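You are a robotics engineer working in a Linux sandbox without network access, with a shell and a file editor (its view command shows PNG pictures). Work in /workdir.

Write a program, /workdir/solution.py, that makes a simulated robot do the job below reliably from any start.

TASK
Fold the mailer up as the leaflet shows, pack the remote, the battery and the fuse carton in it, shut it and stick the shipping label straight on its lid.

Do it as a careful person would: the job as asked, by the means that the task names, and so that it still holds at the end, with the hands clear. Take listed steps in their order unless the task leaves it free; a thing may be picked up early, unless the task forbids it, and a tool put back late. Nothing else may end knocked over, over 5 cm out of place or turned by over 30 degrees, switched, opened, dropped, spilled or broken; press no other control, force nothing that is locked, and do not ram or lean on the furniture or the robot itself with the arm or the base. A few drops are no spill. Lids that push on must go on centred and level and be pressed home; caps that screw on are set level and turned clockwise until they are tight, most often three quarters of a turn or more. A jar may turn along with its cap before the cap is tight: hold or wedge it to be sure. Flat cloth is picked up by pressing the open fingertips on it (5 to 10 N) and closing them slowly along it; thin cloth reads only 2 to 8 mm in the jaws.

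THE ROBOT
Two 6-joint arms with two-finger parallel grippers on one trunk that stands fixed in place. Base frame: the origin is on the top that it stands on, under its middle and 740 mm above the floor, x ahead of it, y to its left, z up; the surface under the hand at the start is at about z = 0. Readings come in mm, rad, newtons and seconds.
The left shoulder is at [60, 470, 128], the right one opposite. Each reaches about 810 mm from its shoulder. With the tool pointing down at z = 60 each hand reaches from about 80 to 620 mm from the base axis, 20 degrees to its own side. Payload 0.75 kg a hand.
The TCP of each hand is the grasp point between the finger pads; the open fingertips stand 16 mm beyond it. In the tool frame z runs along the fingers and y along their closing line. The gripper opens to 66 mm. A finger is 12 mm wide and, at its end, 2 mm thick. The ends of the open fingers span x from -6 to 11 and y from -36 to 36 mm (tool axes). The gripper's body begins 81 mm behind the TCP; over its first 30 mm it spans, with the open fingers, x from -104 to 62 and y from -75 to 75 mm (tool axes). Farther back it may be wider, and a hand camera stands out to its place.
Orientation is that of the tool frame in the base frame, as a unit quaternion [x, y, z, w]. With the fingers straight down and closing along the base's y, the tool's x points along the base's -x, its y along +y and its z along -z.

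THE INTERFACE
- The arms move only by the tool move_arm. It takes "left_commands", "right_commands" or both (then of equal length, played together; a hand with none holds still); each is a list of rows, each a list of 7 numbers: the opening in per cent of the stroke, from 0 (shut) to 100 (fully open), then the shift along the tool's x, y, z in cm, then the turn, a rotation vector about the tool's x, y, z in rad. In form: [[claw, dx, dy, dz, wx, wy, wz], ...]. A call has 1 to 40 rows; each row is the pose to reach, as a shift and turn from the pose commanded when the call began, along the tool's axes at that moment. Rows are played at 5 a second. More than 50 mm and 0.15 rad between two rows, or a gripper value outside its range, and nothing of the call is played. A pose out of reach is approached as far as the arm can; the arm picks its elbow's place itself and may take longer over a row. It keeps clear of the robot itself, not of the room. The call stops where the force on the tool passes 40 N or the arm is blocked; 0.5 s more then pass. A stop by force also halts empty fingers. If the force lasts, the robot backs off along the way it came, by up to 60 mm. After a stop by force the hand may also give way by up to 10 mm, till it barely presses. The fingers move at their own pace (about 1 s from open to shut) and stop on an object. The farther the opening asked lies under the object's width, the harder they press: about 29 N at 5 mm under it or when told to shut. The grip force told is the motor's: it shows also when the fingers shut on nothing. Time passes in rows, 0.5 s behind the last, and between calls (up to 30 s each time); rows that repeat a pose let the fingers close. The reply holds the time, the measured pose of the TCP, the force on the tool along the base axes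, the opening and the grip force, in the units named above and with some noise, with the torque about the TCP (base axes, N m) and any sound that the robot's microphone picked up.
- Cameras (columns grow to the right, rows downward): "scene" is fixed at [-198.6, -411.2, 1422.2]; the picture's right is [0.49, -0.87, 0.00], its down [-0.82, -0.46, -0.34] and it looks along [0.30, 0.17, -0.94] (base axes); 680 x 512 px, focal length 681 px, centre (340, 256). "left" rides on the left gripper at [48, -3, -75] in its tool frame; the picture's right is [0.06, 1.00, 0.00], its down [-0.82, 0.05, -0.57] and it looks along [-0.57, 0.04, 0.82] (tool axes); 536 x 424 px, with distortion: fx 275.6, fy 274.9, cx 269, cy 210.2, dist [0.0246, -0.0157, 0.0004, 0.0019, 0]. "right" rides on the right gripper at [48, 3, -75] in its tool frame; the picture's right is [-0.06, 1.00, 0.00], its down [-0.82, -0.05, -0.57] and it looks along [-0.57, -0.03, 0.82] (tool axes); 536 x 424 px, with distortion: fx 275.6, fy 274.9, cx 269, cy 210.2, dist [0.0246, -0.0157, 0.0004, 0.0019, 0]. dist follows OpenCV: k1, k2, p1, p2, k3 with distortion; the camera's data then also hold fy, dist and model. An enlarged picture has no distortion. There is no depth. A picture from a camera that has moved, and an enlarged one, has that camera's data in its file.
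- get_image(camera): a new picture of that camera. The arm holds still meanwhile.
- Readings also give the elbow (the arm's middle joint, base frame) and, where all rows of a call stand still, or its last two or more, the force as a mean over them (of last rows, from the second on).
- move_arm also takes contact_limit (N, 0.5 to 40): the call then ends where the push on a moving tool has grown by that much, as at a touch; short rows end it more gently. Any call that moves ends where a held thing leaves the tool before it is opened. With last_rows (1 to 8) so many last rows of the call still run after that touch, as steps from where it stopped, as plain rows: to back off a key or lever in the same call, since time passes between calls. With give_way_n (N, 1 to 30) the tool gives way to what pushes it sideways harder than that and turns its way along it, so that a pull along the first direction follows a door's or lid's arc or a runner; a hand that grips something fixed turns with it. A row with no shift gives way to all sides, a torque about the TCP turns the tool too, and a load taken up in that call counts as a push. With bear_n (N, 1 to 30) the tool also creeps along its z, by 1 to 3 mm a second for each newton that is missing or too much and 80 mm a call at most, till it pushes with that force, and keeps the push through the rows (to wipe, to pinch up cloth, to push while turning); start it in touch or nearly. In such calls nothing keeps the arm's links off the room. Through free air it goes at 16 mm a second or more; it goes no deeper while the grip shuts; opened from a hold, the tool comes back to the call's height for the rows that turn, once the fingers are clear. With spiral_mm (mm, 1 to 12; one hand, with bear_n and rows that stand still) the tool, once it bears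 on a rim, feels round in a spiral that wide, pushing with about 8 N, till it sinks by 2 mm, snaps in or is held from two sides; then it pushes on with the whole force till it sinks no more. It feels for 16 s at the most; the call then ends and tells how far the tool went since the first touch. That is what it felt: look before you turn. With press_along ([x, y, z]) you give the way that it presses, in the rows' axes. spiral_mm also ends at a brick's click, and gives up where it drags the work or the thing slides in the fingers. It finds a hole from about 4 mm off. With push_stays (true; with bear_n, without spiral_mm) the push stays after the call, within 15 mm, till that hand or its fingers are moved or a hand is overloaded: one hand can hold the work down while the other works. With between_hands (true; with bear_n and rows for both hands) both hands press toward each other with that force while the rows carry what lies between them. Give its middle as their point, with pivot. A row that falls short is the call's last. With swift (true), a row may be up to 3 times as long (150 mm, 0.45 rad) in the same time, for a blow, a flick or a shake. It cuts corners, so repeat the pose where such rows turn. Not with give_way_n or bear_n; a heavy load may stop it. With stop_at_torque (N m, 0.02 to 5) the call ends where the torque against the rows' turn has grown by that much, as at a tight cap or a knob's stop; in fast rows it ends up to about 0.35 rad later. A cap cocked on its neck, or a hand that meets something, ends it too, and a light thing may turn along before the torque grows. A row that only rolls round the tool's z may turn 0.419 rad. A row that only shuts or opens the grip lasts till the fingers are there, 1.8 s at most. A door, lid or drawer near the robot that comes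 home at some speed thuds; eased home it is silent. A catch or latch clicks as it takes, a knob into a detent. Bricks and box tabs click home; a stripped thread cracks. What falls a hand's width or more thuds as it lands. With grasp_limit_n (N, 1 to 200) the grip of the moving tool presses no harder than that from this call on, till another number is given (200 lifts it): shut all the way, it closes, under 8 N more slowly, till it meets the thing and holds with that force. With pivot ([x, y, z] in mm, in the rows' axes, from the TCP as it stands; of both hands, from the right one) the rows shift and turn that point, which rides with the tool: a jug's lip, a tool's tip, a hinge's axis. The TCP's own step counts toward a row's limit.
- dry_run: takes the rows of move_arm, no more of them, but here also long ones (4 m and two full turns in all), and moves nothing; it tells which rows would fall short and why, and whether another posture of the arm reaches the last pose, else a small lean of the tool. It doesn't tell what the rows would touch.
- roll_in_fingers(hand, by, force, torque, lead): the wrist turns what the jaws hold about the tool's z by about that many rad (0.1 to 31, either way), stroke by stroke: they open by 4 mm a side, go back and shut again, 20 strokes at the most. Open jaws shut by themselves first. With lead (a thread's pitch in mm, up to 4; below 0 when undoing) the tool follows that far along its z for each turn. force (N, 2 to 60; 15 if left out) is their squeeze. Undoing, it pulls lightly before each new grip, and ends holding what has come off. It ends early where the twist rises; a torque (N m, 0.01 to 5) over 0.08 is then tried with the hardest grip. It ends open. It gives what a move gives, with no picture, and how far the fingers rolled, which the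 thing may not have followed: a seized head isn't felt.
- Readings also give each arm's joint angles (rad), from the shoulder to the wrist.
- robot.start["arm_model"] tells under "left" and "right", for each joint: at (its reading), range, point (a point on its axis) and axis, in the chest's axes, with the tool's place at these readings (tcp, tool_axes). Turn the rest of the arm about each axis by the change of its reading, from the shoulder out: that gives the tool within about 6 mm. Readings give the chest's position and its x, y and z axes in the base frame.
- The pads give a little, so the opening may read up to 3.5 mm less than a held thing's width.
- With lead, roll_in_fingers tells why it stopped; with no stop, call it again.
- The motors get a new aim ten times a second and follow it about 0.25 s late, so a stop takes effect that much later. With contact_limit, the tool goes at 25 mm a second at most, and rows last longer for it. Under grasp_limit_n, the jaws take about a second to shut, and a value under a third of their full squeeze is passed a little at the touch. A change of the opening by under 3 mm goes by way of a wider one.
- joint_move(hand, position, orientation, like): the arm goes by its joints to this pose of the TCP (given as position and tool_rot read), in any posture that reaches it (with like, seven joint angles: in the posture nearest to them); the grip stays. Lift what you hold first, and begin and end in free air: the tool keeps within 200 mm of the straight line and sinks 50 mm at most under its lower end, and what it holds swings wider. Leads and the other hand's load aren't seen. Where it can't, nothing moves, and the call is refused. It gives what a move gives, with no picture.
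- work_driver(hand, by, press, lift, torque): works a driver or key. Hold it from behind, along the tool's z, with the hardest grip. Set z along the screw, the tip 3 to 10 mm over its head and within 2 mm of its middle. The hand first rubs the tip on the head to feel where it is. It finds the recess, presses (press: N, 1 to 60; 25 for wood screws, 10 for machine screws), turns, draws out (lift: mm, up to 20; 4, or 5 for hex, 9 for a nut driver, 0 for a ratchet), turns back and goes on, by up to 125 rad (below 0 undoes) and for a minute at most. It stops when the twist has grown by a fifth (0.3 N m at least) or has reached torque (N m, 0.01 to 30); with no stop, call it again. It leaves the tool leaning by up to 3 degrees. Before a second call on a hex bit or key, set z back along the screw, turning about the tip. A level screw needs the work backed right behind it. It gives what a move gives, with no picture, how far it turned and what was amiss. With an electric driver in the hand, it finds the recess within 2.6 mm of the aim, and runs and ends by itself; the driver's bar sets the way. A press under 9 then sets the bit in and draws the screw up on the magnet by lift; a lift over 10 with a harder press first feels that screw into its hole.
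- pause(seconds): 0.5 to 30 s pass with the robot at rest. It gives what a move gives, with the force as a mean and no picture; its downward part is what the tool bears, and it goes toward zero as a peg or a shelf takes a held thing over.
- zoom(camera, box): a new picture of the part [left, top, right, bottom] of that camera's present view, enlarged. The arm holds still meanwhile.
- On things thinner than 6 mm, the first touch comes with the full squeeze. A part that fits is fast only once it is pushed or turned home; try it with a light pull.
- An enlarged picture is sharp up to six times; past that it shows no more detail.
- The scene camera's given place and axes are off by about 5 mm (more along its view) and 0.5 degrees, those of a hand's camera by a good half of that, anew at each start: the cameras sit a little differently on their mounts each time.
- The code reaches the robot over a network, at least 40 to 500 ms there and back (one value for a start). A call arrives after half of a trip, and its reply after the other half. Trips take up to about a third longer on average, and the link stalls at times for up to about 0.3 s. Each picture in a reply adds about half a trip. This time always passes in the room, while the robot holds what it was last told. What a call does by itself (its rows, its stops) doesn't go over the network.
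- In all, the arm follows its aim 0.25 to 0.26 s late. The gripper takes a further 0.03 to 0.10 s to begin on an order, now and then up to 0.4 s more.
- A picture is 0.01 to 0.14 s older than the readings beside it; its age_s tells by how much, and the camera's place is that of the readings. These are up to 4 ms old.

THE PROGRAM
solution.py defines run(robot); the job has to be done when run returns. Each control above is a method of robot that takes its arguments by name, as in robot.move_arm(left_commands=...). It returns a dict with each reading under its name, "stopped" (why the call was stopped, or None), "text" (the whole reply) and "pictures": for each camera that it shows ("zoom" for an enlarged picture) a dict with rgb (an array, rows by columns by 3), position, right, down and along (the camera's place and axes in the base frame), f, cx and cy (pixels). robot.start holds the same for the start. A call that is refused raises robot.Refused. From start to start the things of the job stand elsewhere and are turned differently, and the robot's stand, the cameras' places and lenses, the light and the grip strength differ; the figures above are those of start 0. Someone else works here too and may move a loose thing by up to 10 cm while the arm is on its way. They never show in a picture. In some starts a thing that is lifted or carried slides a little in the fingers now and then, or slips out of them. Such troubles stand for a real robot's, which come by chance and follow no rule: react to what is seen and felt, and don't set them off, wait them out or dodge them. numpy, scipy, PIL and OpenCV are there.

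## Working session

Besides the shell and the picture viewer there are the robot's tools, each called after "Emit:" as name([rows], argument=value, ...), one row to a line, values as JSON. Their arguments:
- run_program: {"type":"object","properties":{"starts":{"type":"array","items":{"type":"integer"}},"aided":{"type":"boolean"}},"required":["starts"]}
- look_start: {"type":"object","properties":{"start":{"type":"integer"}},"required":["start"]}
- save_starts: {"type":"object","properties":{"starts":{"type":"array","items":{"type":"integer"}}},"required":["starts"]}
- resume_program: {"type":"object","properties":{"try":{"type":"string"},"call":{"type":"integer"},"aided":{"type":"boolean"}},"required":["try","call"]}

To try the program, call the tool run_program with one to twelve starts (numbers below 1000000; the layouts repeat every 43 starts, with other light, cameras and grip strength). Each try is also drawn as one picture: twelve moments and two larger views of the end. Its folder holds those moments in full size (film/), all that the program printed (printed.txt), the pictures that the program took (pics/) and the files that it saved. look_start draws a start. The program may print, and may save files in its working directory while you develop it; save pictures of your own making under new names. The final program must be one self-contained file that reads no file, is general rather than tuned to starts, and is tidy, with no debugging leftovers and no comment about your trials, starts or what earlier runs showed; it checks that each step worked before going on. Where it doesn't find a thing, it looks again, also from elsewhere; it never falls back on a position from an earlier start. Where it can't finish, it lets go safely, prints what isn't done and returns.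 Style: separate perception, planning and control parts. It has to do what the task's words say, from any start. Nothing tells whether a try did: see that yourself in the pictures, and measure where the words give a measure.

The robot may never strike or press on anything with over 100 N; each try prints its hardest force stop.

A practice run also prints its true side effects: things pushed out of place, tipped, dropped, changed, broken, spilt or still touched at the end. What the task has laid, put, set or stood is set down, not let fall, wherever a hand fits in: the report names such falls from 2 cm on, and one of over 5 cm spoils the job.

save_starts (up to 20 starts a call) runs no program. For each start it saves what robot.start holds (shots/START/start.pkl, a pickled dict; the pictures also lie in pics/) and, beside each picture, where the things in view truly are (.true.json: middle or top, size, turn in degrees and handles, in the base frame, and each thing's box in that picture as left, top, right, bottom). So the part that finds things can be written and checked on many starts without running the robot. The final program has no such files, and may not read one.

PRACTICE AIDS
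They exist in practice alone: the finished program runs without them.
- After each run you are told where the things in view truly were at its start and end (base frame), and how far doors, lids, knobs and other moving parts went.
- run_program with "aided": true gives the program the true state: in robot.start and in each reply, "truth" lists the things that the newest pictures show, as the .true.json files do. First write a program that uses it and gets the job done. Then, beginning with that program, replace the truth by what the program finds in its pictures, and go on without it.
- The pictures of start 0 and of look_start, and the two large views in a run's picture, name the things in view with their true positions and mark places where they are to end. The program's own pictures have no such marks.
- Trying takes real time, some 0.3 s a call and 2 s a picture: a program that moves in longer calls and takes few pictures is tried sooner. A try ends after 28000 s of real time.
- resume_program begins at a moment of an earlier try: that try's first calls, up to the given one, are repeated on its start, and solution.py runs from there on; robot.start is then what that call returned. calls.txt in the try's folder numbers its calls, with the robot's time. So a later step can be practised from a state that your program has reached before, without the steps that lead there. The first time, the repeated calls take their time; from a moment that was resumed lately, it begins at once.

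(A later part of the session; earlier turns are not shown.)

Emit:
run_program(starts=[285,286,288,289,290,293,294,296,299,300,249,265], aided=true)

```text
start 285: the program ran to its end; ended at 968 s after 413 calls; force stops 0; side effects: none; picture: runs/049_start285/film.png
truly, at the start (base frame, mm): mailer middle [346.0, -110.0, 2.0], turned -60.0 degrees; remote middle [478.0, 261.0, 8.0], turned -6.0 degrees; mailer inside top [349.0, -108.0, 3.0], turned -60.0 degrees; battery middle [345.0, 211.0, 8.0], turned 16.0 degrees; fuse carton middle [271.0, 357.0, 8.0], turned 142.0 degrees; shipping label middle [255.0, -481.0, 75.0], turned -115.0 degrees; mailer left inner wall middle [242.0, 74.0, 2.0], turned to 0.0 degrees (shut 90.0, open 0.0); mailer front wall middle [264.0, -157.0, 2.0], turned to 0.0 degrees (shut 90.0, open 0.0); mailer left back ear middle [367.0, 42.0, 2.0], turned to 0.0 degrees (shut 90.0, open 0.0); mailer left wall top middle [261.0, 40.0, 2.0], turned to 0.0 degrees (shut 90.0, open 0.0); mailer left lid wing middle [453.0, 81.0, 2.0], turned to 0.0 degrees (shut 90.0, open 0.0); mailer right front ear middle [325.0, -262.0, 2.0], turned to -0.0 degrees (shut 90.0, open 0.0); mailer left outer wall middle [280.0, 7.0, 2.0], turned to -0.0 degrees (shut 90.0, open 0.0); mailer right outer wall middle [412.0, -226.0, 2.0], turned to -0.0 degrees (shut 90.0, open 0.0); mailer left front ear middle [205.0, -50.0, 2.0], turned to -0.0 degrees (shut 90.0, open 0.0); mailer back wall middle [428.0, -63.0, 2.0], turned to -0.0 degrees (shut 90.0, open 0.0)
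truly, at the end (base frame, mm): mailer middle [288.0, 26.0, 2.0], turned -90.0 degrees; remote middle [294.0, 83.0, 11.0], turned -91.0 degrees; mailer inside top [292.0, 26.0, 3.0], turned -90.0 degrees; battery middle [288.0, -22.0, 11.0], turned -89.0 degrees; fuse carton middle [290.0, 29.0, 11.0], turned 91.0 degrees; shipping label middle [295.0, 15.0, 72.0], turned 91.0 degrees; mailer right wall top middle [288.0, -69.0, 72.0], turned to 93.6 degrees (shut 90.0, open 0.0); mailer left wall top middle [287.0, 121.0, 72.0], turned to 94.7 degrees (shut 90.0, open 0.0); mailer right lid wing middle [297.0, -61.0, 43.0], turned to 89.2 degrees (shut 90.0, open 0.0); mailer right outer wall middle [289.0, -72.0, 37.0], turned to 89.6 degrees (shut 90.0, open 0.0); mailer left outer wall middle [287.0, 125.0, 37.0], turned to 89.6 degrees (shut 90.0, open 0.0); mailer right back ear middle [324.0, -69.0, 38.0], turned to 89.5 degrees (shut 90.0, open 0.0); mailer left lid wing middle [296.0, 112.0, 44.0], turned to 93.8 degrees (shut 90.0, open 0.0); mailer left back ear middle [322.0, 122.0, 38.0], turned to 89.5 degrees (shut 90.0, open 0.0); mailer right inner wall middle [288.0, -65.0, 37.0], turned to 85.8 degrees (shut 90.0, open 0.0); mailer left inner wall middle [287.0, 118.0, 37.0], turned to 84.7 degrees (shut 90.0, open 0.0)
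truly, parts that move: mailer left inner wall turns from 90 (shut) to 0 (open) degrees: 0 at the start, -0.1 to 100.2 on the way, 84.7 at the end; mailer front wall turns from 90 (shut) to 0 (open) degrees: 0 at the start, 0 to 143.9 on the way, 86.8 at the end; mailer left back ear turns from 90 (shut) to 0 (open) degrees: 0 at the start, -0.9 to 141.3 on the way, 89.5 at the end; mailer left wall top turns from 90 (shut) to 0 (open) degrees: 0 at the start, -0.1 to 94.8 on the way, 94.7 at the end; mailer left lid wing turns from 90 (shut) to 0 (open) degrees: 0 at the start, 0 to 171.3 on the way, 93.8 at the end; mailer right front ear turns from 90 (shut) to 0 (open) degrees: -0 at the start, -20.4 to 147.7 on the way, 89.5 at the end; mailer left outer wall turns from 90 (shut) to 0 (open) degrees: -0 at the start, -0 to 90.3 on the way, 89.6 at the end; mailer right outer wall turns from 90 (shut) to 0 (open) degrees: -0 at the start, -0.1 to 90.4 on the way, 89.6 at the end

start 286: the program ran to its end; ended at 907 s after 419 calls; force stops 1, the hardest at 40 N; side effects: none; picture: runs/049_start286/film.png
truly, at the start (base frame, mm): mailer middle [204.0, 50.0, 2.0], turned -129.0 degrees; remote middle [49.0, 252.0, 8.0], turned 146.0 degrees; mailer inside top [207.0, 48.0, 3.0], turned -129.0 degrees; battery middle [280.0, 302.0, 8.0], turned -102.0 degrees; fuse carton middle [208.0, 381.0, 8.0], turned 18.0 degrees; shipping label middle [304.0, -286.0, 75.0], turned -101.0 degrees; mailer back wall middle [278.0, -9.0, 2.0], turned to -0.0 degrees (shut 90.0, open 0.0); mailer left back ear middle [353.0, 86.0, 2.0], turned to 0.0 degrees (shut 90.0, open 0.0); mailer lid middle [350.0, -68.0, 2.0], turned to -0.0 degrees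 (shut 90.0, open 0.0); mailer left lid wing middle [422.0, 20.0, 2.0], turned to 0.0 degrees (shut 90.0, open 0.0); mailer left outer wall middle [289.0, 154.0, 2.0], turned to -0.0 degrees (shut 90.0, open 0.0); mailer right back ear middle [200.0, -103.0, 2.0], turned to 0.0 degrees (shut 90.0, open 0.0); mailer left wall top middle [313.0, 184.0, 2.0], turned to 0.0 degrees (shut 90.0, open 0.0); mailer right lid wing middle [279.0, -156.0, 2.0], turned to 0.0 degrees (shut 90.0, open 0.0); mailer right outer wall middle [120.0, -54.0, 2.0], turned to -0.0 degrees (shut 90.0, open 0.0); mailer front wall middle [131.0, 109.0, 2.0], turned to 0.0 degrees (shut 90.0, open 0.0)
truly, at the end (base frame, mm): mailer middle [326.0, 48.0, 2.0], turned -83.0 degrees; remote middle [327.0, 98.0, 11.0], turned 97.0 degrees; mailer inside top [330.0, 49.0, 3.0], turned -83.0 degrees; battery middle [331.0, -11.0, 11.0], turned 97.0 degrees; fuse carton middle [326.0, 40.0, 11.0], turned -84.0 degrees; shipping label middle [340.0, 31.0, 72.0], turned -84.0 degrees; mailer right wall top middle [337.0, -46.0, 73.0], turned to 90.0 degrees (shut 90.0, open 0.0); mailer left wall top middle [315.0, 143.0, 73.0], turned to 90.9 degrees (shut 90.0, open 0.0); label feeder middle [346.0, -294.0, 38.0], turned -101.0 degrees; mailer right outer wall middle [337.0, -49.0, 37.0], turned to 89.6 degrees (shut 90.0, open 0.0); mailer right lid wing middle [346.0, -37.0, 43.0], turned to 89.2 degrees (shut 90.0, open 0.0); mailer right back ear middle [373.0, -42.0, 38.0], turned to 89.5 degrees (shut 90.0, open 0.0); mailer left outer wall middle [314.0, 146.0, 37.0], turned to 89.6 degrees (shut 90.0, open 0.0); mailer left lid wing middle [325.0, 135.0, 43.0], turned to 92.4 degrees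 (shut 90.0, open 0.0); mailer right inner wall middle [336.0, -42.0, 38.0], turned to 89.4 degrees (shut 90.0, open 0.0); mailer left back ear middle [351.0, 147.0, 38.0], turned to 89.5 degrees (shut 90.0, open 0.0)
truly, parts that move: mailer back wall turns from 90 (shut) to 0 (open) degrees: -0 at the start, -0 to 91.1 on the way, 84.4 at the end; mailer left back ear turns from 90 (shut) to 0 (open) degrees: 0 at the start, -6.8 to 138.7 on the way, 89.5 at the end; mailer lid turns from 90 (shut) to 0 (open) degrees: -0 at the start, -20.3 to 98 on the way, 98 at the end; mailer left lid wing turns from 90 (shut) to 0 (open) degrees: 0 at the start, 0 to 170.2 on the way, 92.4 at the end; mailer left outer wall turns from 90 (shut) to 0 (open) degrees: -0 at the start, -0.4 to 90.4 on the way, 89.6 at the end; mailer right back ear turns from 90 (shut) to 0 (open) degrees: 0 at the start, -0.8 to 134.4 on the way, 89.5 at the end; mailer left wall top turns from 90 (shut) to 0 (open) degrees: 0 at the start, -0.3 to 98.7 on the way, 90.9 at the end; mailer right lid wing turns from 90 (shut) to 0 (open) degrees: 0 at the start, 0 to 161.1 on the way, 89.2 at the end

start 288: the program ran to its end; ended at 1047 s after 406 calls; force stops 0; side effects: none; picture: runs/049_start288/film.png
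truly, at the start (base frame, mm): mailer middle [254.0, -117.0, 2.0], turned -112.0 degrees; remote middle [356.0, 299.0, 8.0], turned 137.0 degrees; mailer inside top [258.0, -119.0, 3.0], turned -112.0 degrees; battery middle [94.0, 117.0, 8.0], turned -14.0 degrees; fuse carton middle [424.0, 150.0, 8.0], turned 16.0 degrees; shipping label middle [367.0, -395.0, 75.0], turned -103.0 degrees; mailer left inner wall middle [331.0, 79.0, 2.0], turned to 0.0 degrees (shut 90.0, open 0.0); mailer left wall top middle [317.0, 44.0, 2.0], turned to 0.0 degrees (shut 90.0, open 0.0); mailer left outer wall middle [303.0, 8.0, 2.0], turned to -0.0 degrees (shut 90.0, open 0.0); mailer back wall middle [342.0, -152.0, 2.0], turned to -0.0 degrees (shut 90.0, open 0.0); mailer left back ear middle [385.0, -38.0, 2.0], turned to 0.0 degrees (shut 90.0, open 0.0); mailer left front ear middle [212.0, 30.0, 2.0], turned to -0.0 degrees (shut 90.0, open 0.0); mailer lid middle [428.0, -186.0, 2.0], turned to -0.0 degrees (shut 90.0, open 0.0); mailer right back ear middle [296.0, -264.0, 2.0], turned to 0.0 degrees (shut 90.0, open 0.0); mailer right outer wall middle [205.0, -242.0, 2.0], turned to -0.0 degrees (shut 90.0, open 0.0); mailer right lid wing middle [387.0, -291.0, 2.0], turned to 0.0 degrees (shut 90.0, open 0.0)
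truly, at the end (base frame, mm): mailer middle [334.0, 44.0, 2.0], turned -83.0 degrees; remote middle [333.0, 92.0, 11.0], turned -84.0 degrees; mailer inside top [338.0, 44.0, 3.0], turned -83.0 degrees; battery middle [343.0, -16.0, 11.0], turned 99.0 degrees; fuse carton middle [334.0, 35.0, 11.0], turned -83.0 degrees; shipping label middle [345.0, 26.0, 72.0], turned -84.0 degrees; mailer left wall top middle [322.0, 138.0, 72.0], turned to 92.4 degrees (shut 90.0, open 0.0); mailer right wall top middle [345.0, -51.0, 72.0], turned to 91.4 degrees (shut 90.0, open 0.0); mailer left outer wall middle [322.0, 142.0, 37.0], turned to 89.6 degrees (shut 90.0, open 0.0); mailer left back ear middle [358.0, 143.0, 38.0], turned to 89.5 degrees (shut 90.0, open 0.0); mailer left lid wing middle [332.0, 129.0, 44.0], turned to 95.3 degrees (shut 90.0, open 0.0); mailer right outer wall middle [346.0, -54.0, 37.0], turned to 89.6 degrees (shut 90.0, open 0.0); mailer right lid wing middle [354.0, -42.0, 43.0], turned to 89.2 degrees (shut 90.0, open 0.0); mailer right back ear middle [381.0, -46.0, 38.0], turned to 89.5 degrees (shut 90.0, open 0.0); mailer left inner wall middle [322.0, 135.0, 37.0], turned to 87.1 degrees (shut 90.0, open 0.0); mailer right inner wall middle [345.0, -47.0, 37.0], turned to 88.0 degrees (shut 90.0, open 0.0)
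truly, parts that move: mailer left inner wall turns from 90 (shut) to 0 (open) degrees: 0 at the start, -0.1 to 109.2 on the way, 87.1 at the end; mailer left wall top turns from 90 (shut) to 0 (open) degrees: 0 at the start, 0 to 98.5 on the way, 92.4 at the end; mailer left outer wall turns from 90 (shut) to 0 (open) degrees: -0 at the start, -0 to 90.4 on the way, 89.6 at the end; mailer back wall turns from 90 (shut) to 0 (open) degrees: -0 at the start, -0 to 91.3 on the way, 84.6 at the end; mailer left back ear turns from 90 (shut) to 0 (open) degrees: 0 at the start, -1 to 142 on the way, 89.5 at the end; mailer left front ear turns from 90 (shut) to 0 (open) degrees: -0 at the start, -17.3 to 148.6 on the way, 89.5 at the end; mailer lid turns from 90 (shut) to 0 (open) degrees: -0 at the start, -18.8 to 97.7 on the way, 97.7 at the end; mailer right back ear turns from 90 (shut) to 0 (open) degrees: 0 at the start, -10.8 to 135.9 on the way, 89.5 at the end

start 289: the program ran to its end; ended at 976 s after 381 calls; force stops 0; side effects: none; picture: runs/049_start289/film.png
truly, at the start (base frame, mm): mailer middle [218.0, -35.0, 2.0], turned -125.0 degrees; remote middle [207.0, 356.0, 8.0], turned -38.0 degrees; mailer inside top [221.0, -38.0, 3.0], turned -125.0 degrees; battery middle [398.0, 381.0, 8.0], turned 101.0 degrees; fuse carton middle [337.0, 260.0, 8.0], turned -36.0 degrees; shipping label middle [418.0, -390.0, 75.0], turned -102.0 degrees; mailer back wall middle [295.0, -90.0, 2.0], turned to -0.0 degrees (shut 90.0, open 0.0); mailer left back ear middle [364.0, 10.0, 2.0], turned to 0.0 degrees (shut 90.0, open 0.0); mailer left outer wall middle [295.0, 74.0, 2.0], turned to -0.0 degrees (shut 90.0, open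 0.0); mailer left wall top middle [317.0, 106.0, 2.0], turned to 0.0 degrees (shut 90.0, open 0.0); mailer lid middle [371.0, -143.0, 2.0], turned to -0.0 degrees (shut 90.0, open 0.0); mailer left lid wing middle [437.0, -50.0, 2.0], turned to 0.0 degrees (shut 90.0, open 0.0); mailer front wall middle [141.0, 19.0, 2.0], turned to 0.0 degrees (shut 90.0, open 0.0); mailer left inner wall middle [339.0, 137.0, 2.0], turned to 0.0 degrees (shut 90.0, open 0.0); mailer left front ear middle [212.0, 118.0, 2.0], turned to -0.0 degrees (shut 90.0, open 0.0); mailer right back ear middle [224.0, -188.0, 2.0], turned to 0.0 degrees (shut 90.0, open 0.0)
truly, at the end (base frame, mm): mailer middle [308.0, 56.0, 2.0], turned -84.0 degrees; remote middle [309.0, 111.0, 11.0], turned 95.0 degrees; mailer inside top [312.0, 57.0, 3.0], turned -84.0 degrees; battery middle [316.0, 0.0, 11.0], turned 96.0 degrees; fuse carton middle [312.0, 54.0, 11.0], turned 96.0 degrees; shipping label middle [314.0, 42.0, 72.0], turned -84.0 degrees; mailer right wall top middle [319.0, -38.0, 72.0], turned to 94.7 degrees (shut 90.0, open 0.0); mailer left wall top middle [298.0, 151.0, 73.0], turned to 90.2 degrees (shut 90.0, open 0.0); mailer right outer wall middle [319.0, -42.0, 37.0], turned to 89.6 degrees (shut 90.0, open 0.0); mailer right lid wing middle [326.0, -27.0, 44.0], turned to 95.5 degrees (shut 90.0, open 0.0); mailer right back ear middle [354.0, -34.0, 38.0], turned to 89.5 degrees (shut 90.0, open 0.0); mailer left outer wall middle [298.0, 154.0, 37.0], turned to 89.6 degrees (shut 90.0, open 0.0); mailer left lid wing middle [307.0, 144.0, 44.0], turned to 89.3 degrees (shut 90.0, open 0.0); mailer right inner wall middle [318.0, -35.0, 37.0], turned to 84.7 degrees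 (shut 90.0, open 0.0); mailer left back ear middle [333.0, 155.0, 38.0], turned to 89.5 degrees (shut 90.0, open 0.0); mailer right front ear middle [285.0, -42.0, 37.0], turned to 89.5 degrees (shut 90.0, open 0.0)
truly, parts that move: mailer back wall turns from 90 (shut) to 0 (open) degrees: -0 at the start, -0 to 91.1 on the way, 85 at the end; mailer left back ear turns from 90 (shut) to 0 (open) degrees: 0 at the start, -1 to 140.6 on the way, 89.5 at the end; mailer left outer wall turns from 90 (shut) to 0 (open) degrees: -0 at the start, -0 to 90.4 on the way, 89.6 at the end; mailer left wall top turns from 90 (shut) to 0 (open) degrees: 0 at the start, 0 to 90.2 on the way, 90.2 at the end; mailer lid turns from 90 (shut) to 0 (open) degrees: -0 at the start, -21.1 to 97.3 on the way, 97.3 at the end; mailer left lid wing turns from 90 (shut) to 0 (open) degrees: 0 at the start, 0 to 159.2 on the way, 89.3 at the end; mailer front wall turns from 90 (shut) to 0 (open) degrees: 0 at the start, 0 to 144.3 on the way, 87 at the end; mailer left inner wall turns from 90 (shut) to 0 (open) degrees: 0 at the start, 0 to 107 on the way, 89.2 at the end

start 290: the program ran to its end; ended at 921 s after 376 calls; force stops 0; side effects: none; picture: runs/049_start290/film.png
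truly, at the start (base frame, mm): mailer middle [183.0, 72.0, 2.0], turned -109.0 degrees; remote middle [336.0, 239.0, 8.0], turned 174.0 degrees; mailer inside top [187.0, 71.0, 3.0], turned -109.0 degrees; battery middle [86.0, 290.0, 8.0], turned 116.0 degrees; fuse carton middle [252.0, 375.0, 8.0], turned 51.0 degrees; shipping label middle [281.0, -390.0, 75.0], turned -99.0 degrees; mailer back wall middle [273.0, 41.0, 2.0], turned to -0.0 degrees (shut 90.0, open 0.0); mailer lid middle [360.0, 10.0, 2.0], turned to -0.0 degrees (shut 90.0, open 0.0); mailer right back ear middle [231.0, -73.0, 2.0], turned to 0.0 degrees (shut 90.0, open 0.0); mailer right lid wing middle [322.0, -97.0, 2.0], turned to 0.0 degrees (shut 90.0, open 0.0); mailer left back ear middle [311.0, 156.0, 2.0], turned to 0.0 degrees (shut 90.0, open 0.0); mailer left lid wing middle [398.0, 117.0, 2.0], turned to 0.0 degrees (shut 90.0, open 0.0); mailer tuck flap middle [444.0, -20.0, 2.0], turned to -0.0 degrees (shut 90.0, open 0.0); mailer right outer wall middle [139.0, -54.0, 2.0], turned to -0.0 degrees (shut 90.0, open 0.0); mailer right wall top middle [126.0, -91.0, 2.0], turned to 0.0 degrees (shut 90.0, open 0.0); mailer left outer wall middle [228.0, 199.0, 2.0], turned to -0.0 degrees (shut 90.0, open 0.0)
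truly, at the end (base frame, mm): mailer middle [308.0, 90.0, 2.0], turned -83.0 degrees; shipping label middle [273.0, -390.0, 75.0], turned -100.0 degrees; mailer left wall top middle [297.0, 184.0, 73.0], turned to 84.7 degrees (shut 90.0, open 0.0); mailer right wall top middle [320.0, -5.0, 72.0], turned to 94.6 degrees (shut 90.0, open 0.0); mailer left outer wall middle [297.0, 188.0, 37.0], turned to 89.6 degrees (shut 90.0, open 0.0); mailer left lid wing middle [307.0, 176.0, 44.0], turned to 93.0 degrees (shut 90.0, open 0.0); mailer left back ear middle [332.0, 189.0, 38.0], turned to 89.5 degrees (shut 90.0, open 0.0); mailer right outer wall middle [320.0, -8.0, 37.0], turned to 89.6 degrees (shut 90.0, open 0.0); mailer right lid wing middle [328.0, 4.0, 43.0], turned to 89.2 degrees (shut 90.0, open 0.0); mailer left inner wall middle [297.0, 181.0, 38.0], turned to 94.7 degrees (shut 90.0, open 0.0); mailer right back ear middle [355.0, 0.0, 38.0], turned to 89.5 degrees (shut 90.0, open 0.0); mailer left front ear middle [263.0, 180.0, 37.0], turned to 89.5 degrees (shut 90.0, open 0.0); mailer right inner wall middle [319.0, -1.0, 37.0], turned to 84.8 degrees (shut 90.0, open 0.0); mailer right front ear middle [286.0, -9.0, 37.0], turned to 89.5 degrees (shut 90.0, open 0.0); mailer lid middle [316.0, 91.0, 70.0], turned to 97.3 degrees (shut 90.0, open 0.0); mailer back wall middle [370.0, 97.0, 37.0], turned to 85.0 degrees (shut 90.0, open 0.0)
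truly, parts that move: mailer back wall turns from 90 (shut) to 0 (open) degrees: -0 at the start, -0 to 91.1 on the way, 85 at the end; mailer lid turns from 90 (shut) to 0 (open) degrees: -0 at the start, -41.5 to 97.3 on the way, 97.3 at the end; mailer right back ear turns from 90 (shut) to 0 (open) degrees: 0 at the start, -11.4 to 137.5 on the way, 89.5 at the end; mailer right lid wing turns from 90 (shut) to 0 (open) degrees: 0 at the start, 0 to 160.7 on the way, 89.2 at the end; mailer left back ear turns from 90 (shut) to 0 (open) degrees: 0 at the start, -1 to 139.2 on the way, 89.5 at the end; mailer left lid wing turns from 90 (shut) to 0 (open) degrees: 0 at the start, 0 to 167.2 on the way, 93 at the end; mailer tuck flap turns from 90 (shut) to 0 (open) degrees: -0 at the start, -24.5 to 106.8 on the way, 81.7 at the end; mailer right outer wall turns from 90 (shut) to 0 (open) degrees: -0 at the start, -1.1 to 90.4 on the way, 89.6 at the end
Stopped: the label is not seen to lie straight on the lid. Not done: checking the parcel.

start 293: the program ran to its end; ended at 930 s after 408 calls; force stops 0; side effects: none; picture: runs/049_start293/film.png
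truly, at the start (base frame, mm): mailer middle [218.0, -90.0, 2.0], turned -57.0 degrees; remote middle [515.0, 176.0, 8.0], turned -162.0 degrees; mailer inside top [221.0, -88.0, 3.0], turned -57.0 degrees; battery middle [85.0, 162.0, 8.0], turned 113.0 degrees; fuse carton middle [214.0, 154.0, 8.0], turned 94.0 degrees; shipping label middle [394.0, -462.0, 75.0], turned -89.0 degrees; mailer left lid wing middle [314.0, 107.0, 2.0], turned to 0.0 degrees (shut 90.0, open 0.0); mailer left back ear middle [230.0, 62.0, 2.0], turned to 0.0 degrees (shut 90.0, open 0.0); mailer lid middle [375.0, 11.0, 2.0], turned to -0.0 degrees (shut 90.0, open 0.0); mailer tuck flap middle [450.0, 59.0, 2.0], turned to -0.0 degrees (shut 90.0, open 0.0); mailer right inner wall middle [332.0, -268.0, 2.0], turned to 0.0 degrees (shut 90.0, open 0.0); mailer right wall top middle [311.0, -236.0, 2.0], turned to 0.0 degrees (shut 90.0, open 0.0); mailer right outer wall middle [290.0, -203.0, 2.0], turned to -0.0 degrees (shut 90.0, open 0.0); mailer back wall middle [297.0, -39.0, 2.0], turned to -0.0 degrees (shut 90.0, open 0.0); mailer right back ear middle [362.0, -142.0, 2.0], turned to 0.0 degrees (shut 90.0, open 0.0); mailer right front ear middle [205.0, -243.0, 2.0], turned to -0.0 degrees (shut 90.0, open 0.0)
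truly, at the end (base frame, mm): mailer middle [334.0, 51.0, 2.0], turned -83.0 degrees; remote middle [335.0, 106.0, 11.0], turned -83.0 degrees; mailer inside top [338.0, 51.0, 3.0], turned -83.0 degrees; battery middle [345.0, -2.0, 11.0], turned -82.0 degrees; fuse carton middle [336.0, 50.0, 11.0], turned -83.0 degrees; shipping label middle [348.0, 33.0, 72.0], turned -84.0 degrees; mailer left wall top middle [323.0, 145.0, 73.0], turned to 89.5 degrees (shut 90.0, open 0.0); mailer right wall top middle [345.0, -44.0, 73.0], turned to 83.7 degrees (shut 90.0, open 0.0); mailer left outer wall middle [323.0, 148.0, 37.0], turned to 89.6 degrees (shut 90.0, open 0.0); mailer left lid wing middle [334.0, 136.0, 43.0], turned to 93.5 degrees (shut 90.0, open 0.0); mailer left back ear middle [359.0, 149.0, 38.0], turned to 89.5 degrees (shut 90.0, open 0.0); mailer right outer wall middle [345.0, -47.0, 37.0], turned to 89.6 degrees (shut 90.0, open 0.0); mailer right lid wing middle [354.0, -35.0, 43.0], turned to 89.2 degrees (shut 90.0, open 0.0); mailer left inner wall middle [323.0, 141.0, 38.0], turned to 89.9 degrees (shut 90.0, open 0.0); mailer right back ear middle [381.0, -40.0, 38.0], turned to 89.5 degrees (shut 90.0, open 0.0); mailer right inner wall middle [344.0, -40.0, 38.0], turned to 95.7 degrees (shut 90.0, open 0.0)
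truly, parts that move: mailer left lid wing turns from 90 (shut) to 0 (open) degrees: 0 at the start, 0 to 170.5 on the way, 93.5 at the end; mailer left back ear turns from 90 (shut) to 0 (open) degrees: 0 at the start, -1 to 142.1 on the way, 89.5 at the end; mailer lid turns from 90 (shut) to 0 (open) degrees: -0 at the start, -19.5 to 98.2 on the way, 98.2 at the end; mailer tuck flap turns from 90 (shut) to 0 (open) degrees: -0 at the start, -37.2 to 106.7 on the way, 80.7 at the end; mailer right inner wall turns from 90 (shut) to 0 (open) degrees: 0 at the start, 0 to 98.2 on the way, 95.7 at the end; mailer right wall top turns from 90 (shut) to 0 (open) degrees: 0 at the start, -0.3 to 94.5 on the way, 83.7 at the end; mailer right outer wall turns from 90 (shut) to 0 (open) degrees: -0 at the start, -0.1 to 90.4 on the way, 89.6 at the end; mailer back wall turns from 90 (shut) to 0 (open) degrees: -0 at the start, -0 to 91.1 on the way, 84.1 at the end

start 294: the program ran to its end; ended at 984 s after 401 calls; force stops 0; side effects: none; picture: runs/049_start294/film.png
truly, at the start (base frame, mm): mailer middle [257.0, -66.0, 2.0], turned -74.0 degrees; remote middle [565.0, 221.0, 8.0], turned 72.0 degrees; mailer inside top [261.0, -65.0, 3.0], turned -74.0 degrees; battery middle [440.0, 219.0, 8.0], turned -35.0 degrees; fuse carton middle [388.0, 384.0, 8.0], turned 160.0 degrees; shipping label middle [319.0, -371.0, 75.0], turned -121.0 degrees; mailer right back ear middle [380.0, -157.0, 2.0], turned to 0.0 degrees (shut 90.0, open 0.0); mailer right outer wall middle [294.0, -195.0, 2.0], turned to -0.0 degrees (shut 90.0, open 0.0); mailer back wall middle [348.0, -40.0, 2.0], turned to -0.0 degrees (shut 90.0, open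 0.0); mailer right wall top middle [305.0, -233.0, 2.0], turned to 0.0 degrees (shut 90.0, open 0.0); mailer right lid wing middle [468.0, -124.0, 2.0], turned to 0.0 degrees (shut 90.0, open 0.0); mailer right inner wall middle [315.0, -269.0, 2.0], turned to 0.0 degrees (shut 90.0, open 0.0); mailer lid middle [437.0, -15.0, 2.0], turned to -0.0 degrees (shut 90.0, open 0.0); mailer right front ear middle [201.0, -209.0, 2.0], turned to -0.0 degrees (shut 90.0, open 0.0); mailer front wall middle [166.0, -93.0, 2.0], turned to 0.0 degrees (shut 90.0, open 0.0); mailer left back ear middle [313.0, 76.0, 2.0], turned to 0.0 degrees (shut 90.0, open 0.0)
truly, at the end (base frame, mm): mailer middle [330.0, 48.0, 2.0], turned -84.0 degrees; remote middle [331.0, 104.0, 11.0], turned 96.0 degrees; mailer inside top [334.0, 49.0, 3.0], turned -84.0 degrees; battery middle [337.0, -3.0, 11.0], turned 97.0 degrees; fuse carton middle [331.0, 47.0, 11.0], turned -84.0 degrees; shipping label middle [345.0, 32.0, 72.0], turned -83.0 degrees; mailer left wall top middle [320.0, 143.0, 72.0], turned to 94.7 degrees (shut 90.0, open 0.0); mailer right wall top middle [340.0, -46.0, 72.0], turned to 94.7 degrees (shut 90.0, open 0.0); mailer left outer wall middle [319.0, 146.0, 37.0], turned to 89.6 degrees (shut 90.0, open 0.0); mailer left lid wing middle [329.0, 136.0, 44.0], turned to 89.2 degrees (shut 90.0, open 0.0); mailer left back ear middle [355.0, 147.0, 38.0], turned to 89.5 degrees (shut 90.0, open 0.0); mailer right outer wall middle [341.0, -50.0, 37.0], turned to 89.6 degrees (shut 90.0, open 0.0); mailer left inner wall middle [320.0, 139.0, 37.0], turned to 84.7 degrees (shut 90.0, open 0.0); mailer right lid wing middle [348.0, -34.0, 44.0], turned to 95.8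 degrees (shut 90.0, open 0.0); mailer right back ear middle [376.0, -42.0, 38.0], turned to 89.5 degrees (shut 90.0, open 0.0); mailer left front ear middle [285.0, 139.0, 37.0], turned to 89.5 degrees (shut 90.0, open 0.0)
truly, parts that move: mailer right back ear turns from 90 (shut) to 0 (open) degrees: 0 at the start, -10.6 to 136.8 on the way, 89.5 at the end; mailer right outer wall turns from 90 (shut) to 0 (open) degrees: -0 at the start, -1.1 to 90.4 on the way, 89.6 at the end; mailer back wall turns from 90 (shut) to 0 (open) degrees: -0 at the start, -0 to 91.1 on the way, 85.2 at the end; mailer right wall top turns from 90 (shut) to 0 (open) degrees: 0 at the start, -0.3 to 98.8 on the way, 94.7 at the end; mailer right lid wing turns from 90 (shut) to 0 (open) degrees: 0 at the start, 0 to 172 on the way, 95.8 at the end; mailer right inner wall turns from 90 (shut) to 0 (open) degrees: 0 at the start, 0 to 100.1 on the way, 84.7 at the end; mailer lid turns from 90 (shut) to 0 (open) degrees: -0 at the start, -20 to 97.1 on the way, 97.1 at the end; mailer right front ear turns from 90 (shut) to 0 (open) degrees: -0 at the start, -17.6 to 147.6 on the way, 89.5 at the end

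start 296: the program ran to its end; ended at 880 s after 384 calls; force stops 0; side effects: none; picture: runs/049_start296/film.png
truly, at the start (base frame, mm): mailer middle [172.0, -40.0, 2.0], turned -77.0 degrees; remote middle [481.0, 207.0, 8.0], turned -163.0 degrees; mailer inside top [176.0, -39.0, 3.0], turned -77.0 degrees; battery middle [378.0, 218.0, 8.0], turned -51.0 degrees; fuse carton middle [255.0, 400.0, 8.0], turned -160.0 degrees; shipping label middle [326.0, -415.0, 75.0], turned -86.0 degrees; mailer right back ear middle [290.0, -138.0, 2.0], turned to 0.0 degrees (shut 90.0, open 0.0); mailer back wall middle [264.0, -19.0, 2.0], turned to -0.0 degrees (shut 90.0, open 0.0); mailer right lid wing middle [380.0, -109.0, 2.0], turned to 0.0 degrees (shut 90.0, open 0.0); mailer right outer wall middle [202.0, -171.0, 2.0], turned to -0.0 degrees (shut 90.0, open 0.0); mailer left lid wing middle [330.0, 112.0, 2.0], turned to 0.0 degrees (shut 90.0, open 0.0); mailer lid middle [355.0, 1.0, 2.0], turned to -0.0 degrees (shut 90.0, open 0.0); mailer right wall top middle [210.0, -209.0, 2.0], turned to 0.0 degrees (shut 90.0, open 0.0); mailer left back ear middle [236.0, 99.0, 2.0], turned to 0.0 degrees (shut 90.0, open 0.0); mailer right inner wall middle [218.0, -246.0, 2.0], turned to 0.0 degrees (shut 90.0, open 0.0); mailer right front ear middle [108.0, -179.0, 2.0], turned to -0.0 degrees (shut 90.0, open 0.0)
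truly, at the end (base frame, mm): mailer middle [273.0, 35.0, 2.0], turned -96.0 degrees; remote middle [285.0, 86.0, 11.0], turned 83.0 degrees; mailer inside top [277.0, 35.0, 3.0], turned -96.0 degrees; battery middle [267.0, -24.0, 11.0], turned 87.0 degrees; fuse carton middle [271.0, 27.0, 11.0], turned 83.0 degrees; shipping label middle [277.0, 19.0, 72.0], turned 84.0 degrees; mailer left wall top middle [283.0, 130.0, 72.0], turned to 94.2 degrees (shut 90.0, open 0.0); mailer right wall top middle [262.0, -60.0, 72.0], turned to 91.5 degrees (shut 90.0, open 0.0); mailer left outer wall middle [284.0, 133.0, 37.0], turned to 89.6 degrees (shut 90.0, open 0.0); mailer left lid wing middle [291.0, 119.0, 44.0], turned to 94.2 degrees (shut 90.0, open 0.0); mailer left back ear middle [319.0, 126.0, 38.0], turned to 89.5 degrees (shut 90.0, open 0.0); mailer right outer wall middle [262.0, -63.0, 37.0], turned to 89.6 degrees (shut 90.0, open 0.0); mailer right lid wing middle [272.0, -53.0, 43.0], turned to 89.2 degrees (shut 90.0, open 0.0); mailer left inner wall middle [283.0, 126.0, 37.0], turned to 85.2 degrees (shut 90.0, open 0.0); mailer right back ear middle [298.0, -63.0, 38.0], turned to 89.5 degrees (shut 90.0, open 0.0); mailer left front ear middle [250.0, 133.0, 37.0], turned to 89.5 degrees (shut 90.0, open 0.0)
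truly, parts that move: mailer right back ear turns from 90 (shut) to 0 (open) degrees: 0 at the start, -10.8 to 134.3 on the way, 89.5 at the end; mailer back wall turns from 90 (shut) to 0 (open) degrees: -0 at the start, -0 to 91.1 on the way, 85 at the end; mailer right lid wing turns from 90 (shut) to 0 (open) degrees: 0 at the start, 0 to 160.7 on the way, 89.2 at the end; mailer right outer wall turns from 90 (shut) to 0 (open) degrees: -0 at the start, -1.1 to 90.4 on the way, 89.6 at the end; mailer left lid wing turns from 90 (shut) to 0 (open) degrees: 0 at the start, 0 to 170.6 on the way, 94.2 at the end; mailer lid turns from 90 (shut) to 0 (open) degrees: -0 at the start, -18.8 to 97.3 on the way, 97.3 at the end; mailer right wall top turns from 90 (shut) to 0 (open) degrees: 0 at the start, -0.3 to 92.9 on the way, 91.5 at the end; mailer left back ear turns from 90 (shut) to 0 (open) degrees: 0 at the start, -1 to 138.6 on the way, 89.5 at the end

start 299: the program ran to its end; ended at 1018 s after 454 calls; force stops 1, the hardest at 49 N; side effects: none; picture: runs/049_start299/film.png
truly, at the start (base frame, mm): mailer middle [134.0, 77.0, 2.0], turned -84.0 degrees; remote middle [449.0, 250.0, 8.0], turned -133.0 degrees; mailer inside top [138.0, 78.0, 3.0], turned -84.0 degrees; battery middle [259.0, 354.0, 8.0], turned -12.0 degrees; fuse carton middle [459.0, 353.0, 8.0], turned 120.0 degrees; shipping label middle [195.0, -363.0, 75.0], turned -104.0 degrees; leaflet middle [515.0, -416.0, 133.0], turned -101.0 degrees; label feeder middle [237.0, -373.0, 38.0], turned -104.0 degrees; mailer left lid wing middle [308.0, 211.0, 2.0], turned to 0.0 degrees (shut 90.0, open 0.0); mailer left back ear middle [213.0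, 208.0, 2.0], turned to 0.0 degrees (shut 90.0, open 0.0); mailer tuck flap middle [409.0, 108.0, 2.0], turned to -0.0 degrees (shut 90.0, open 0.0); mailer lid middle [320.0, 98.0, 2.0], turned to -0.0 degrees (shut 90.0, open 0.0); mailer left inner wall middle [111.0, 287.0, 2.0], turned to 0.0 degrees (shut 90.0, open 0.0); mailer left wall top middle [115.0, 249.0, 2.0], turned to 0.0 degrees (shut 90.0, open 0.0); mailer left outer wall middle [119.0, 210.0, 2.0], turned to -0.0 degrees (shut 90.0, open 0.0); mailer back wall middle [228.0, 88.0, 2.0], turned to -0.0 degrees (shut 90.0, open 0.0)
truly, at the end (base frame, mm): mailer middle [279.0, 14.0, 2.0], turned -83.0 degrees; remote middle [279.0, 67.0, 11.0], turned -84.0 degrees; mailer inside top [283.0, 14.0, 3.0], turned -83.0 degrees; battery middle [287.0, -40.0, 11.0], turned -82.0 degrees; fuse carton middle [282.0, 11.0, 11.0], turned -83.0 degrees; shipping label middle [296.0, 1.0, 72.0], turned -83.0 degrees; mailer right wall top middle [290.0, -81.0, 72.0], turned to 94.5 degrees (shut 90.0, open 0.0); mailer left wall top middle [267.0, 108.0, 72.0], turned to 94.7 degrees (shut 90.0, open 0.0); mailer right lid wing middle [298.0, -72.0, 43.0], turned to 89.2 degrees (shut 90.0, open 0.0); mailer right outer wall middle [291.0, -84.0, 37.0], turned to 89.6 degrees (shut 90.0, open 0.0); mailer right back ear middle [326.0, -76.0, 38.0], turned to 89.5 degrees (shut 90.0, open 0.0); mailer left outer wall middle [267.0, 112.0, 37.0], turned to 89.6 degrees (shut 90.0, open 0.0); mailer right inner wall middle [290.0, -77.0, 37.0], turned to 84.9 degrees (shut 90.0, open 0.0); mailer left lid wing middle [277.0, 100.0, 44.0], turned to 93.7 degrees (shut 90.0, open 0.0); mailer left back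 ear middle [302.0, 113.0, 38.0], turned to 89.5 degrees (shut 90.0, open 0.0); mailer right front ear middle [257.0, -85.0, 36.0], turned to 89.5 degrees (shut 90.0, open 0.0)
truly, parts that move: mailer left lid wing turns from 90 (shut) to 0 (open) degrees: 0 at the start, 0 to 170.2 on the way, 93.7 at the end; mailer left back ear turns from 90 (shut) to 0 (open) degrees: 0 at the start, -0.9 to 142.9 on the way, 89.5 at the end; mailer tuck flap turns from 90 (shut) to 0 (open) degrees: -0 at the start, -18.6 to 106.9 on the way, 81.9 at the end; mailer lid turns from 90 (shut) to 0 (open) degrees: -0 at the start, -20.3 to 97.2 on the way, 97.2 at the end; mailer left inner wall turns from 90 (shut) to 0 (open) degrees: 0 at the start, -0.1 to 97.8 on the way, 84.7 at the end; mailer left wall top turns from 90 (shut) to 0 (open) degrees: 0 at the start, 0 to 99.3 on the way, 94.7 at the end; mailer left outer wall turns from 90 (shut) to 0 (open) degrees: -0 at the start, -0 to 90.4 on the way, 89.6 at the end; mailer back wall turns from 90 (shut) to 0 (open) degrees: -0 at the start, -0 to 91.1 on the way, 85.2 at the end

start 300: the program ran to its end; ended at 1033 s after 380 calls; force stops 0; side effects: none; picture: runs/049_start300/film.png
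truly, at the start (base frame, mm): mailer middle [243.0, -22.0, 2.0], turned -78.0 degrees; remote middle [429.0, 318.0, 8.0], turned -122.0 degrees; mailer inside top [247.0, -21.0, 3.0], turned -78.0 degrees; battery middle [482.0, 191.0, 8.0], turned 88.0 degrees; fuse carton middle [234.0, 376.0, 8.0], turned 37.0 degrees; shipping label middle [257.0, -399.0, 75.0], turned -95.0 degrees; mailer right back ear middle [360.0, -121.0, 2.0], turned to 0.0 degrees (shut 90.0, open 0.0); mailer back wall middle [336.0, -2.0, 2.0], turned to -0.0 degrees (shut 90.0, open 0.0); mailer right outer wall middle [272.0, -153.0, 2.0], turned to -0.0 degrees (shut 90.0, open 0.0); mailer right lid wing middle [451.0, -93.0, 2.0], turned to 0.0 degrees (shut 90.0, open 0.0); mailer right wall top middle [280.0, -191.0, 2.0], turned to 0.0 degrees (shut 90.0, open 0.0); mailer lid middle [426.0, 18.0, 2.0], turned to -0.0 degrees (shut 90.0, open 0.0); mailer right inner wall middle [288.0, -229.0, 2.0], turned to 0.0 degrees (shut 90.0, open 0.0); mailer right front ear middle [178.0, -161.0, 2.0], turned to -0.0 degrees (shut 90.0, open 0.0); mailer front wall middle [151.0, -42.0, 2.0], turned to 0.0 degrees (shut 90.0, open 0.0); mailer left back ear middle [308.0, 116.0, 2.0], turned to 0.0 degrees (shut 90.0, open 0.0)
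truly, at the end (base frame, mm): mailer middle [282.0, 23.0, 2.0], turned -92.0 degrees; remote middle [291.0, 73.0, 11.0], turned 88.0 degrees; mailer inside top [286.0, 23.0, 3.0], turned -92.0 degrees; battery middle [281.0, -37.0, 11.0], turned 88.0 degrees; fuse carton middle [282.0, 15.0, 11.0], turned -92.0 degrees; shipping label middle [291.0, 10.0, 72.0], turned 89.0 degrees; mailer left wall top middle [285.0, 118.0, 72.0], turned to 94.7 degrees (shut 90.0, open 0.0); mailer right wall top middle [280.0, -72.0, 72.0], turned to 94.7 degrees (shut 90.0, open 0.0); mailer left outer wall middle [285.0, 121.0, 37.0], turned to 89.6 degrees (shut 90.0, open 0.0); mailer left lid wing middle [294.0, 109.0, 44.0], turned to 90.9 degrees (shut 90.0, open 0.0); mailer left back ear middle [321.0, 117.0, 38.0], turned to 89.5 degrees (shut 90.0, open 0.0); mailer right outer wall middle [280.0, -76.0, 37.0], turned to 89.6 degrees (shut 90.0, open 0.0); mailer right lid wing middle [288.0, -64.0, 43.0], turned to 90.7 degrees (shut 90.0, open 0.0); mailer right back ear middle [315.0, -73.0, 38.0], turned to 89.5 degrees (shut 90.0, open 0.0); mailer left inner wall middle [285.0, 114.0, 37.0], turned to 84.7 degrees (shut 90.0, open 0.0); mailer right inner wall middle [280.0, -68.0, 37.0], turned to 84.7 degrees (shut 90.0, open 0.0)
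truly, parts that move: mailer right back ear turns from 90 (shut) to 0 (open) degrees: 0 at the start, -11 to 140 on the way, 89.5 at the end; mailer back wall turns from 90 (shut) to 0 (open) degrees: -0 at the start, -0 to 91.1 on the way, 85.2 at the end; mailer right outer wall turns from 90 (shut) to 0 (open) degrees: -0 at the start, -1.1 to 90.4 on the way, 89.6 at the end; mailer right lid wing turns from 90 (shut) to 0 (open) degrees: 0 at the start, 0 to 161.4 on the way, 90.7 at the end; mailer right wall top turns from 90 (shut) to 0 (open) degrees: 0 at the start, -0.3 to 99.3 on the way, 94.7 at the end; mailer lid turns from 90 (shut) to 0 (open) degrees: -0 at the start, -39.7 to 97.1 on the way, 97.1 at the end; mailer right inner wall turns from 90 (shut) to 0 (open) degrees: 0 at the start, 0 to 99.8 on the way, 84.7 at the end; mailer right front ear turns from 90 (shut) to 0 (open) degrees: -0 at the start, -20.3 to 148.3 on the way, 89.5 at the end

start 249: the program ran to its end; ended at 945 s after 386 calls; force stops 0; side effects: none; picture: runs/049_start249/film.png
truly, at the start (base frame, mm): mailer middle [291.0, 26.0, 2.0], turned -98.0 degrees; remote middle [431.0, 317.0, 8.0], turned -80.0 degrees; mailer inside top [295.0, 25.0, 3.0], turned -98.0 degrees; battery middle [92.0, 327.0, 8.0], turned 167.0 degrees; fuse carton middle [294.0, 371.0, 8.0], turned 133.0 degrees; shipping label middle [406.0, -232.0, 75.0], turned -113.0 degrees; mailer back wall middle [385.0, 13.0, 2.0], turned to -0.0 degrees (shut 90.0, open 0.0); mailer right back ear middle [367.0, -107.0, 2.0], turned to 0.0 degrees (shut 90.0, open 0.0); mailer right outer wall middle [273.0, -107.0, 2.0], turned to -0.0 degrees (shut 90.0,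 open 0.0); mailer lid middle [477.0, 1.0, 2.0], turned to -0.0 degrees (shut 90.0, open 0.0); mailer right lid wing middle [461.0, -111.0, 2.0], turned to 0.0 degrees (shut 90.0, open 0.0); mailer right wall top middle [268.0, -145.0, 2.0], turned to 0.0 degrees (shut 90.0, open 0.0); mailer front wall middle [197.0, 39.0, 2.0], turned to 0.0 degrees (shut 90.0, open 0.0); mailer left back ear middle [399.0, 134.0, 2.0], turned to 0.0 degrees (shut 90.0, open 0.0); mailer right inner wall middle [263.0, -183.0, 2.0], turned to 0.0 degrees (shut 90.0, open 0.0); mailer right front ear middle [182.0, -82.0, 2.0], turned to -0.0 degrees (shut 90.0, open 0.0)
truly, at the end (base frame, mm): mailer middle [326.0, 2.0, 2.0], turned -104.0 degrees; remote middle [345.0, 53.0, 11.0], turned 74.0 degrees; mailer inside top [330.0, 1.0, 3.0], turned -104.0 degrees; battery middle [312.0, -49.0, 11.0], turned 75.0 degrees; fuse carton middle [327.0, 1.0, 11.0], turned -104.0 degrees; shipping label middle [332.0, -16.0, 72.0], turned -104.0 degrees; mailer right wall top middle [303.0, -90.0, 73.0], turned to 82.4 degrees (shut 90.0, open 0.0); mailer left wall top middle [349.0, 94.0, 72.0], turned to 93.7 degrees (shut 90.0, open 0.0); mailer right outer wall middle [302.0, -94.0, 37.0], turned to 89.6 degrees (shut 90.0, open 0.0); mailer right lid wing middle [313.0, -85.0, 43.0], turned to 89.2 degrees (shut 90.0, open 0.0); mailer left outer wall middle [350.0, 98.0, 37.0], turned to 89.6 degrees (shut 90.0, open 0.0); mailer right back ear middle [337.0, -99.0, 38.0], turned to 89.5 degrees (shut 90.0, open 0.0); mailer left lid wing middle [355.0, 82.0, 44.0], turned to 95.2 degrees (shut 90.0, open 0.0); mailer left back ear middle [383.0, 86.0, 38.0], turned to 89.5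 degrees (shut 90.0, open 0.0); mailer right inner wall middle [304.0, -87.0, 38.0], turned to 97.0 degrees (shut 90.0, open 0.0); mailer left inner wall middle [348.0, 91.0, 37.0], turned to 85.7 degrees (shut 90.0, open 0.0)
truly, parts that move: mailer back wall turns from 90 (shut) to 0 (open) degrees: -0 at the start, -0 to 91.1 on the way, 85.2 at the end; mailer right back ear turns from 90 (shut) to 0 (open) degrees: 0 at the start, -1.1 to 134.8 on the way, 89.5 at the end; mailer right outer wall turns from 90 (shut) to 0 (open) degrees: -0 at the start, -0 to 90.1 on the way, 89.6 at the end; mailer lid turns from 90 (shut) to 0 (open) degrees: -0 at the start, -20.4 to 97.2 on the way, 97.1 at the end; mailer right lid wing turns from 90 (shut) to 0 (open) degrees: 0 at the start, 0 to 160.4 on the way, 89.2 at the end; mailer right wall top turns from 90 (shut) to 0 (open) degrees: 0 at the start, 0 to 97 on the way, 82.4 at the end; mailer front wall turns from 90 (shut) to 0 (open) degrees: 0 at the start, 0 to 144.3 on the way, 86.6 at the end; mailer left back ear turns from 90 (shut) to 0 (open) degrees: 0 at the start, -6.7 to 139.7 on the way, 89.5 at the end

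start 265: the program ran to its end; ended at 1072 s after 473 calls; force stops 1, the hardest at 40 N; side effects: none; picture: runs/049_start265/film.png
truly, at the start (base frame, mm): mailer middle [240.0, 69.0, 2.0], turned -101.0 degrees; remote middle [493.0, 274.0, 8.0], turned -126.0 degrees; mailer inside top [244.0, 68.0, 3.0], turned -101.0 degrees; battery middle [283.0, 412.0, 8.0], turned 12.0 degrees; fuse carton middle [461.0, 392.0, 8.0], turned -159.0 degrees; shipping label middle [121.0, -270.0, 75.0], turned -123.0 degrees; leaflet middle [504.0, -337.0, 133.0], turned -94.0 degrees; mailer left inner wall middle [279.0, 276.0, 2.0], turned to 0.0 degrees (shut 90.0, open 0.0); mailer left wall top middle [272.0, 239.0, 2.0], turned to 0.0 degrees (shut 90.0, open 0.0); label feeder middle [157.0, -294.0, 38.0], turned -123.0 degrees; mailer left outer wall middle [265.0, 201.0, 2.0], turned to -0.0 degrees (shut 90.0, open 0.0); mailer left back ear middle [354.0, 171.0, 2.0], turned to 0.0 degrees (shut 90.0, open 0.0); mailer left front ear middle [171.0, 206.0, 2.0], turned to -0.0 degrees (shut 90.0, open 0.0); mailer left lid wing middle [445.0, 146.0, 2.0], turned to 0.0 degrees (shut 90.0, open 0.0); mailer right inner wall middle [201.0, -138.0, 2.0], turned to 0.0 degrees (shut 90.0, open 0.0); mailer right lid wing middle [403.0, -77.0, 2.0], turned to 0.0 degrees (shut 90.0, open 0.0)
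truly, at the end (base frame, mm): mailer middle [260.0, 67.0, 2.0], turned -90.0 degrees; shipping label middle [259.0, 307.0, 1.0], turned -122.0 degrees; mailer right wall top middle [260.0, -28.0, 72.0], turned to 94.7 degrees (shut 90.0, open 0.0); mailer left wall top middle [260.0, 162.0, 73.0], turned to 81.7 degrees (shut 90.0, open 0.0); mailer right lid wing middle [269.0, -21.0, 43.0], turned to 89.4 degrees (shut 90.0, open 0.0); mailer right outer wall middle [260.0, -32.0, 37.0], turned to 89.6 degrees (shut 90.0, open 0.0); mailer right back ear middle [296.0, -28.0, 38.0], turned to 89.5 degrees (shut 90.0, open 0.0); mailer right inner wall middle [260.0, -25.0, 37.0], turned to 84.7 degrees (shut 90.0, open 0.0); mailer left outer wall middle [260.0, 165.0, 37.0], turned to 89.6 degrees (shut 90.0, open 0.0); mailer right front ear middle [227.0, -28.0, 36.0], turned to 89.5 degrees (shut 90.0, open 0.0); mailer left lid wing middle [269.0, 152.0, 44.0], turned to 94.6 degrees (shut 90.0, open 0.0); mailer left back ear middle [296.0, 162.0, 38.0], turned to 89.5 degrees (shut 90.0, open 0.0); mailer left inner wall middle [260.0, 158.0, 39.0], turned to 97.6 degrees (shut 90.0, open 0.0); mailer left front ear middle [227.0, 162.0, 36.0], turned to 89.5 degrees (shut 90.0, open 0.0); label feeder middle [157.0, -295.0, 38.0], turned -122.0 degrees; mailer lid middle [268.0, 67.0, 70.0], turned to 97.1 degrees (shut 90.0, open 0.0)
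truly, parts that move: mailer left inner wall turns from 90 (shut) to 0 (open) degrees: 0 at the start, -0.2 to 102.8 on the way, 97.6 at the end; mailer left wall top turns from 90 (shut) to 0 (open) degrees: 0 at the start, -0.1 to 88.6 on the way, 81.7 at the end; mailer left outer wall turns from 90 (shut) to 0 (open) degrees: -0 at the start, -0 to 90.4 on the way, 89.6 at the end; mailer left back ear turns from 90 (shut) to 0 (open) degrees: 0 at the start, -0.9 to 141.3 on the way, 89.5 at the end; mailer left front ear turns from 90 (shut) to 0 (open) degrees: -0 at the start, -21.1 to 150.4 on the way, 89.5 at the end; mailer left lid wing turns from 90 (shut) to 0 (open) degrees: 0 at the start, 0 to 172 on the way, 94.6 at the end; mailer right inner wall turns from 90 (shut) to 0 (open) degrees: 0 at the start, 0 to 104.4 on the way, 84.7 at the end; mailer right lid wing turns from 90 (shut) to 0 (open) degrees: 0 at the start, 0 to 161.9 on the way, 89.4 at the end
Stopped: the label is not seen to lie straight on the lid. Not done: checking the parcel.
```

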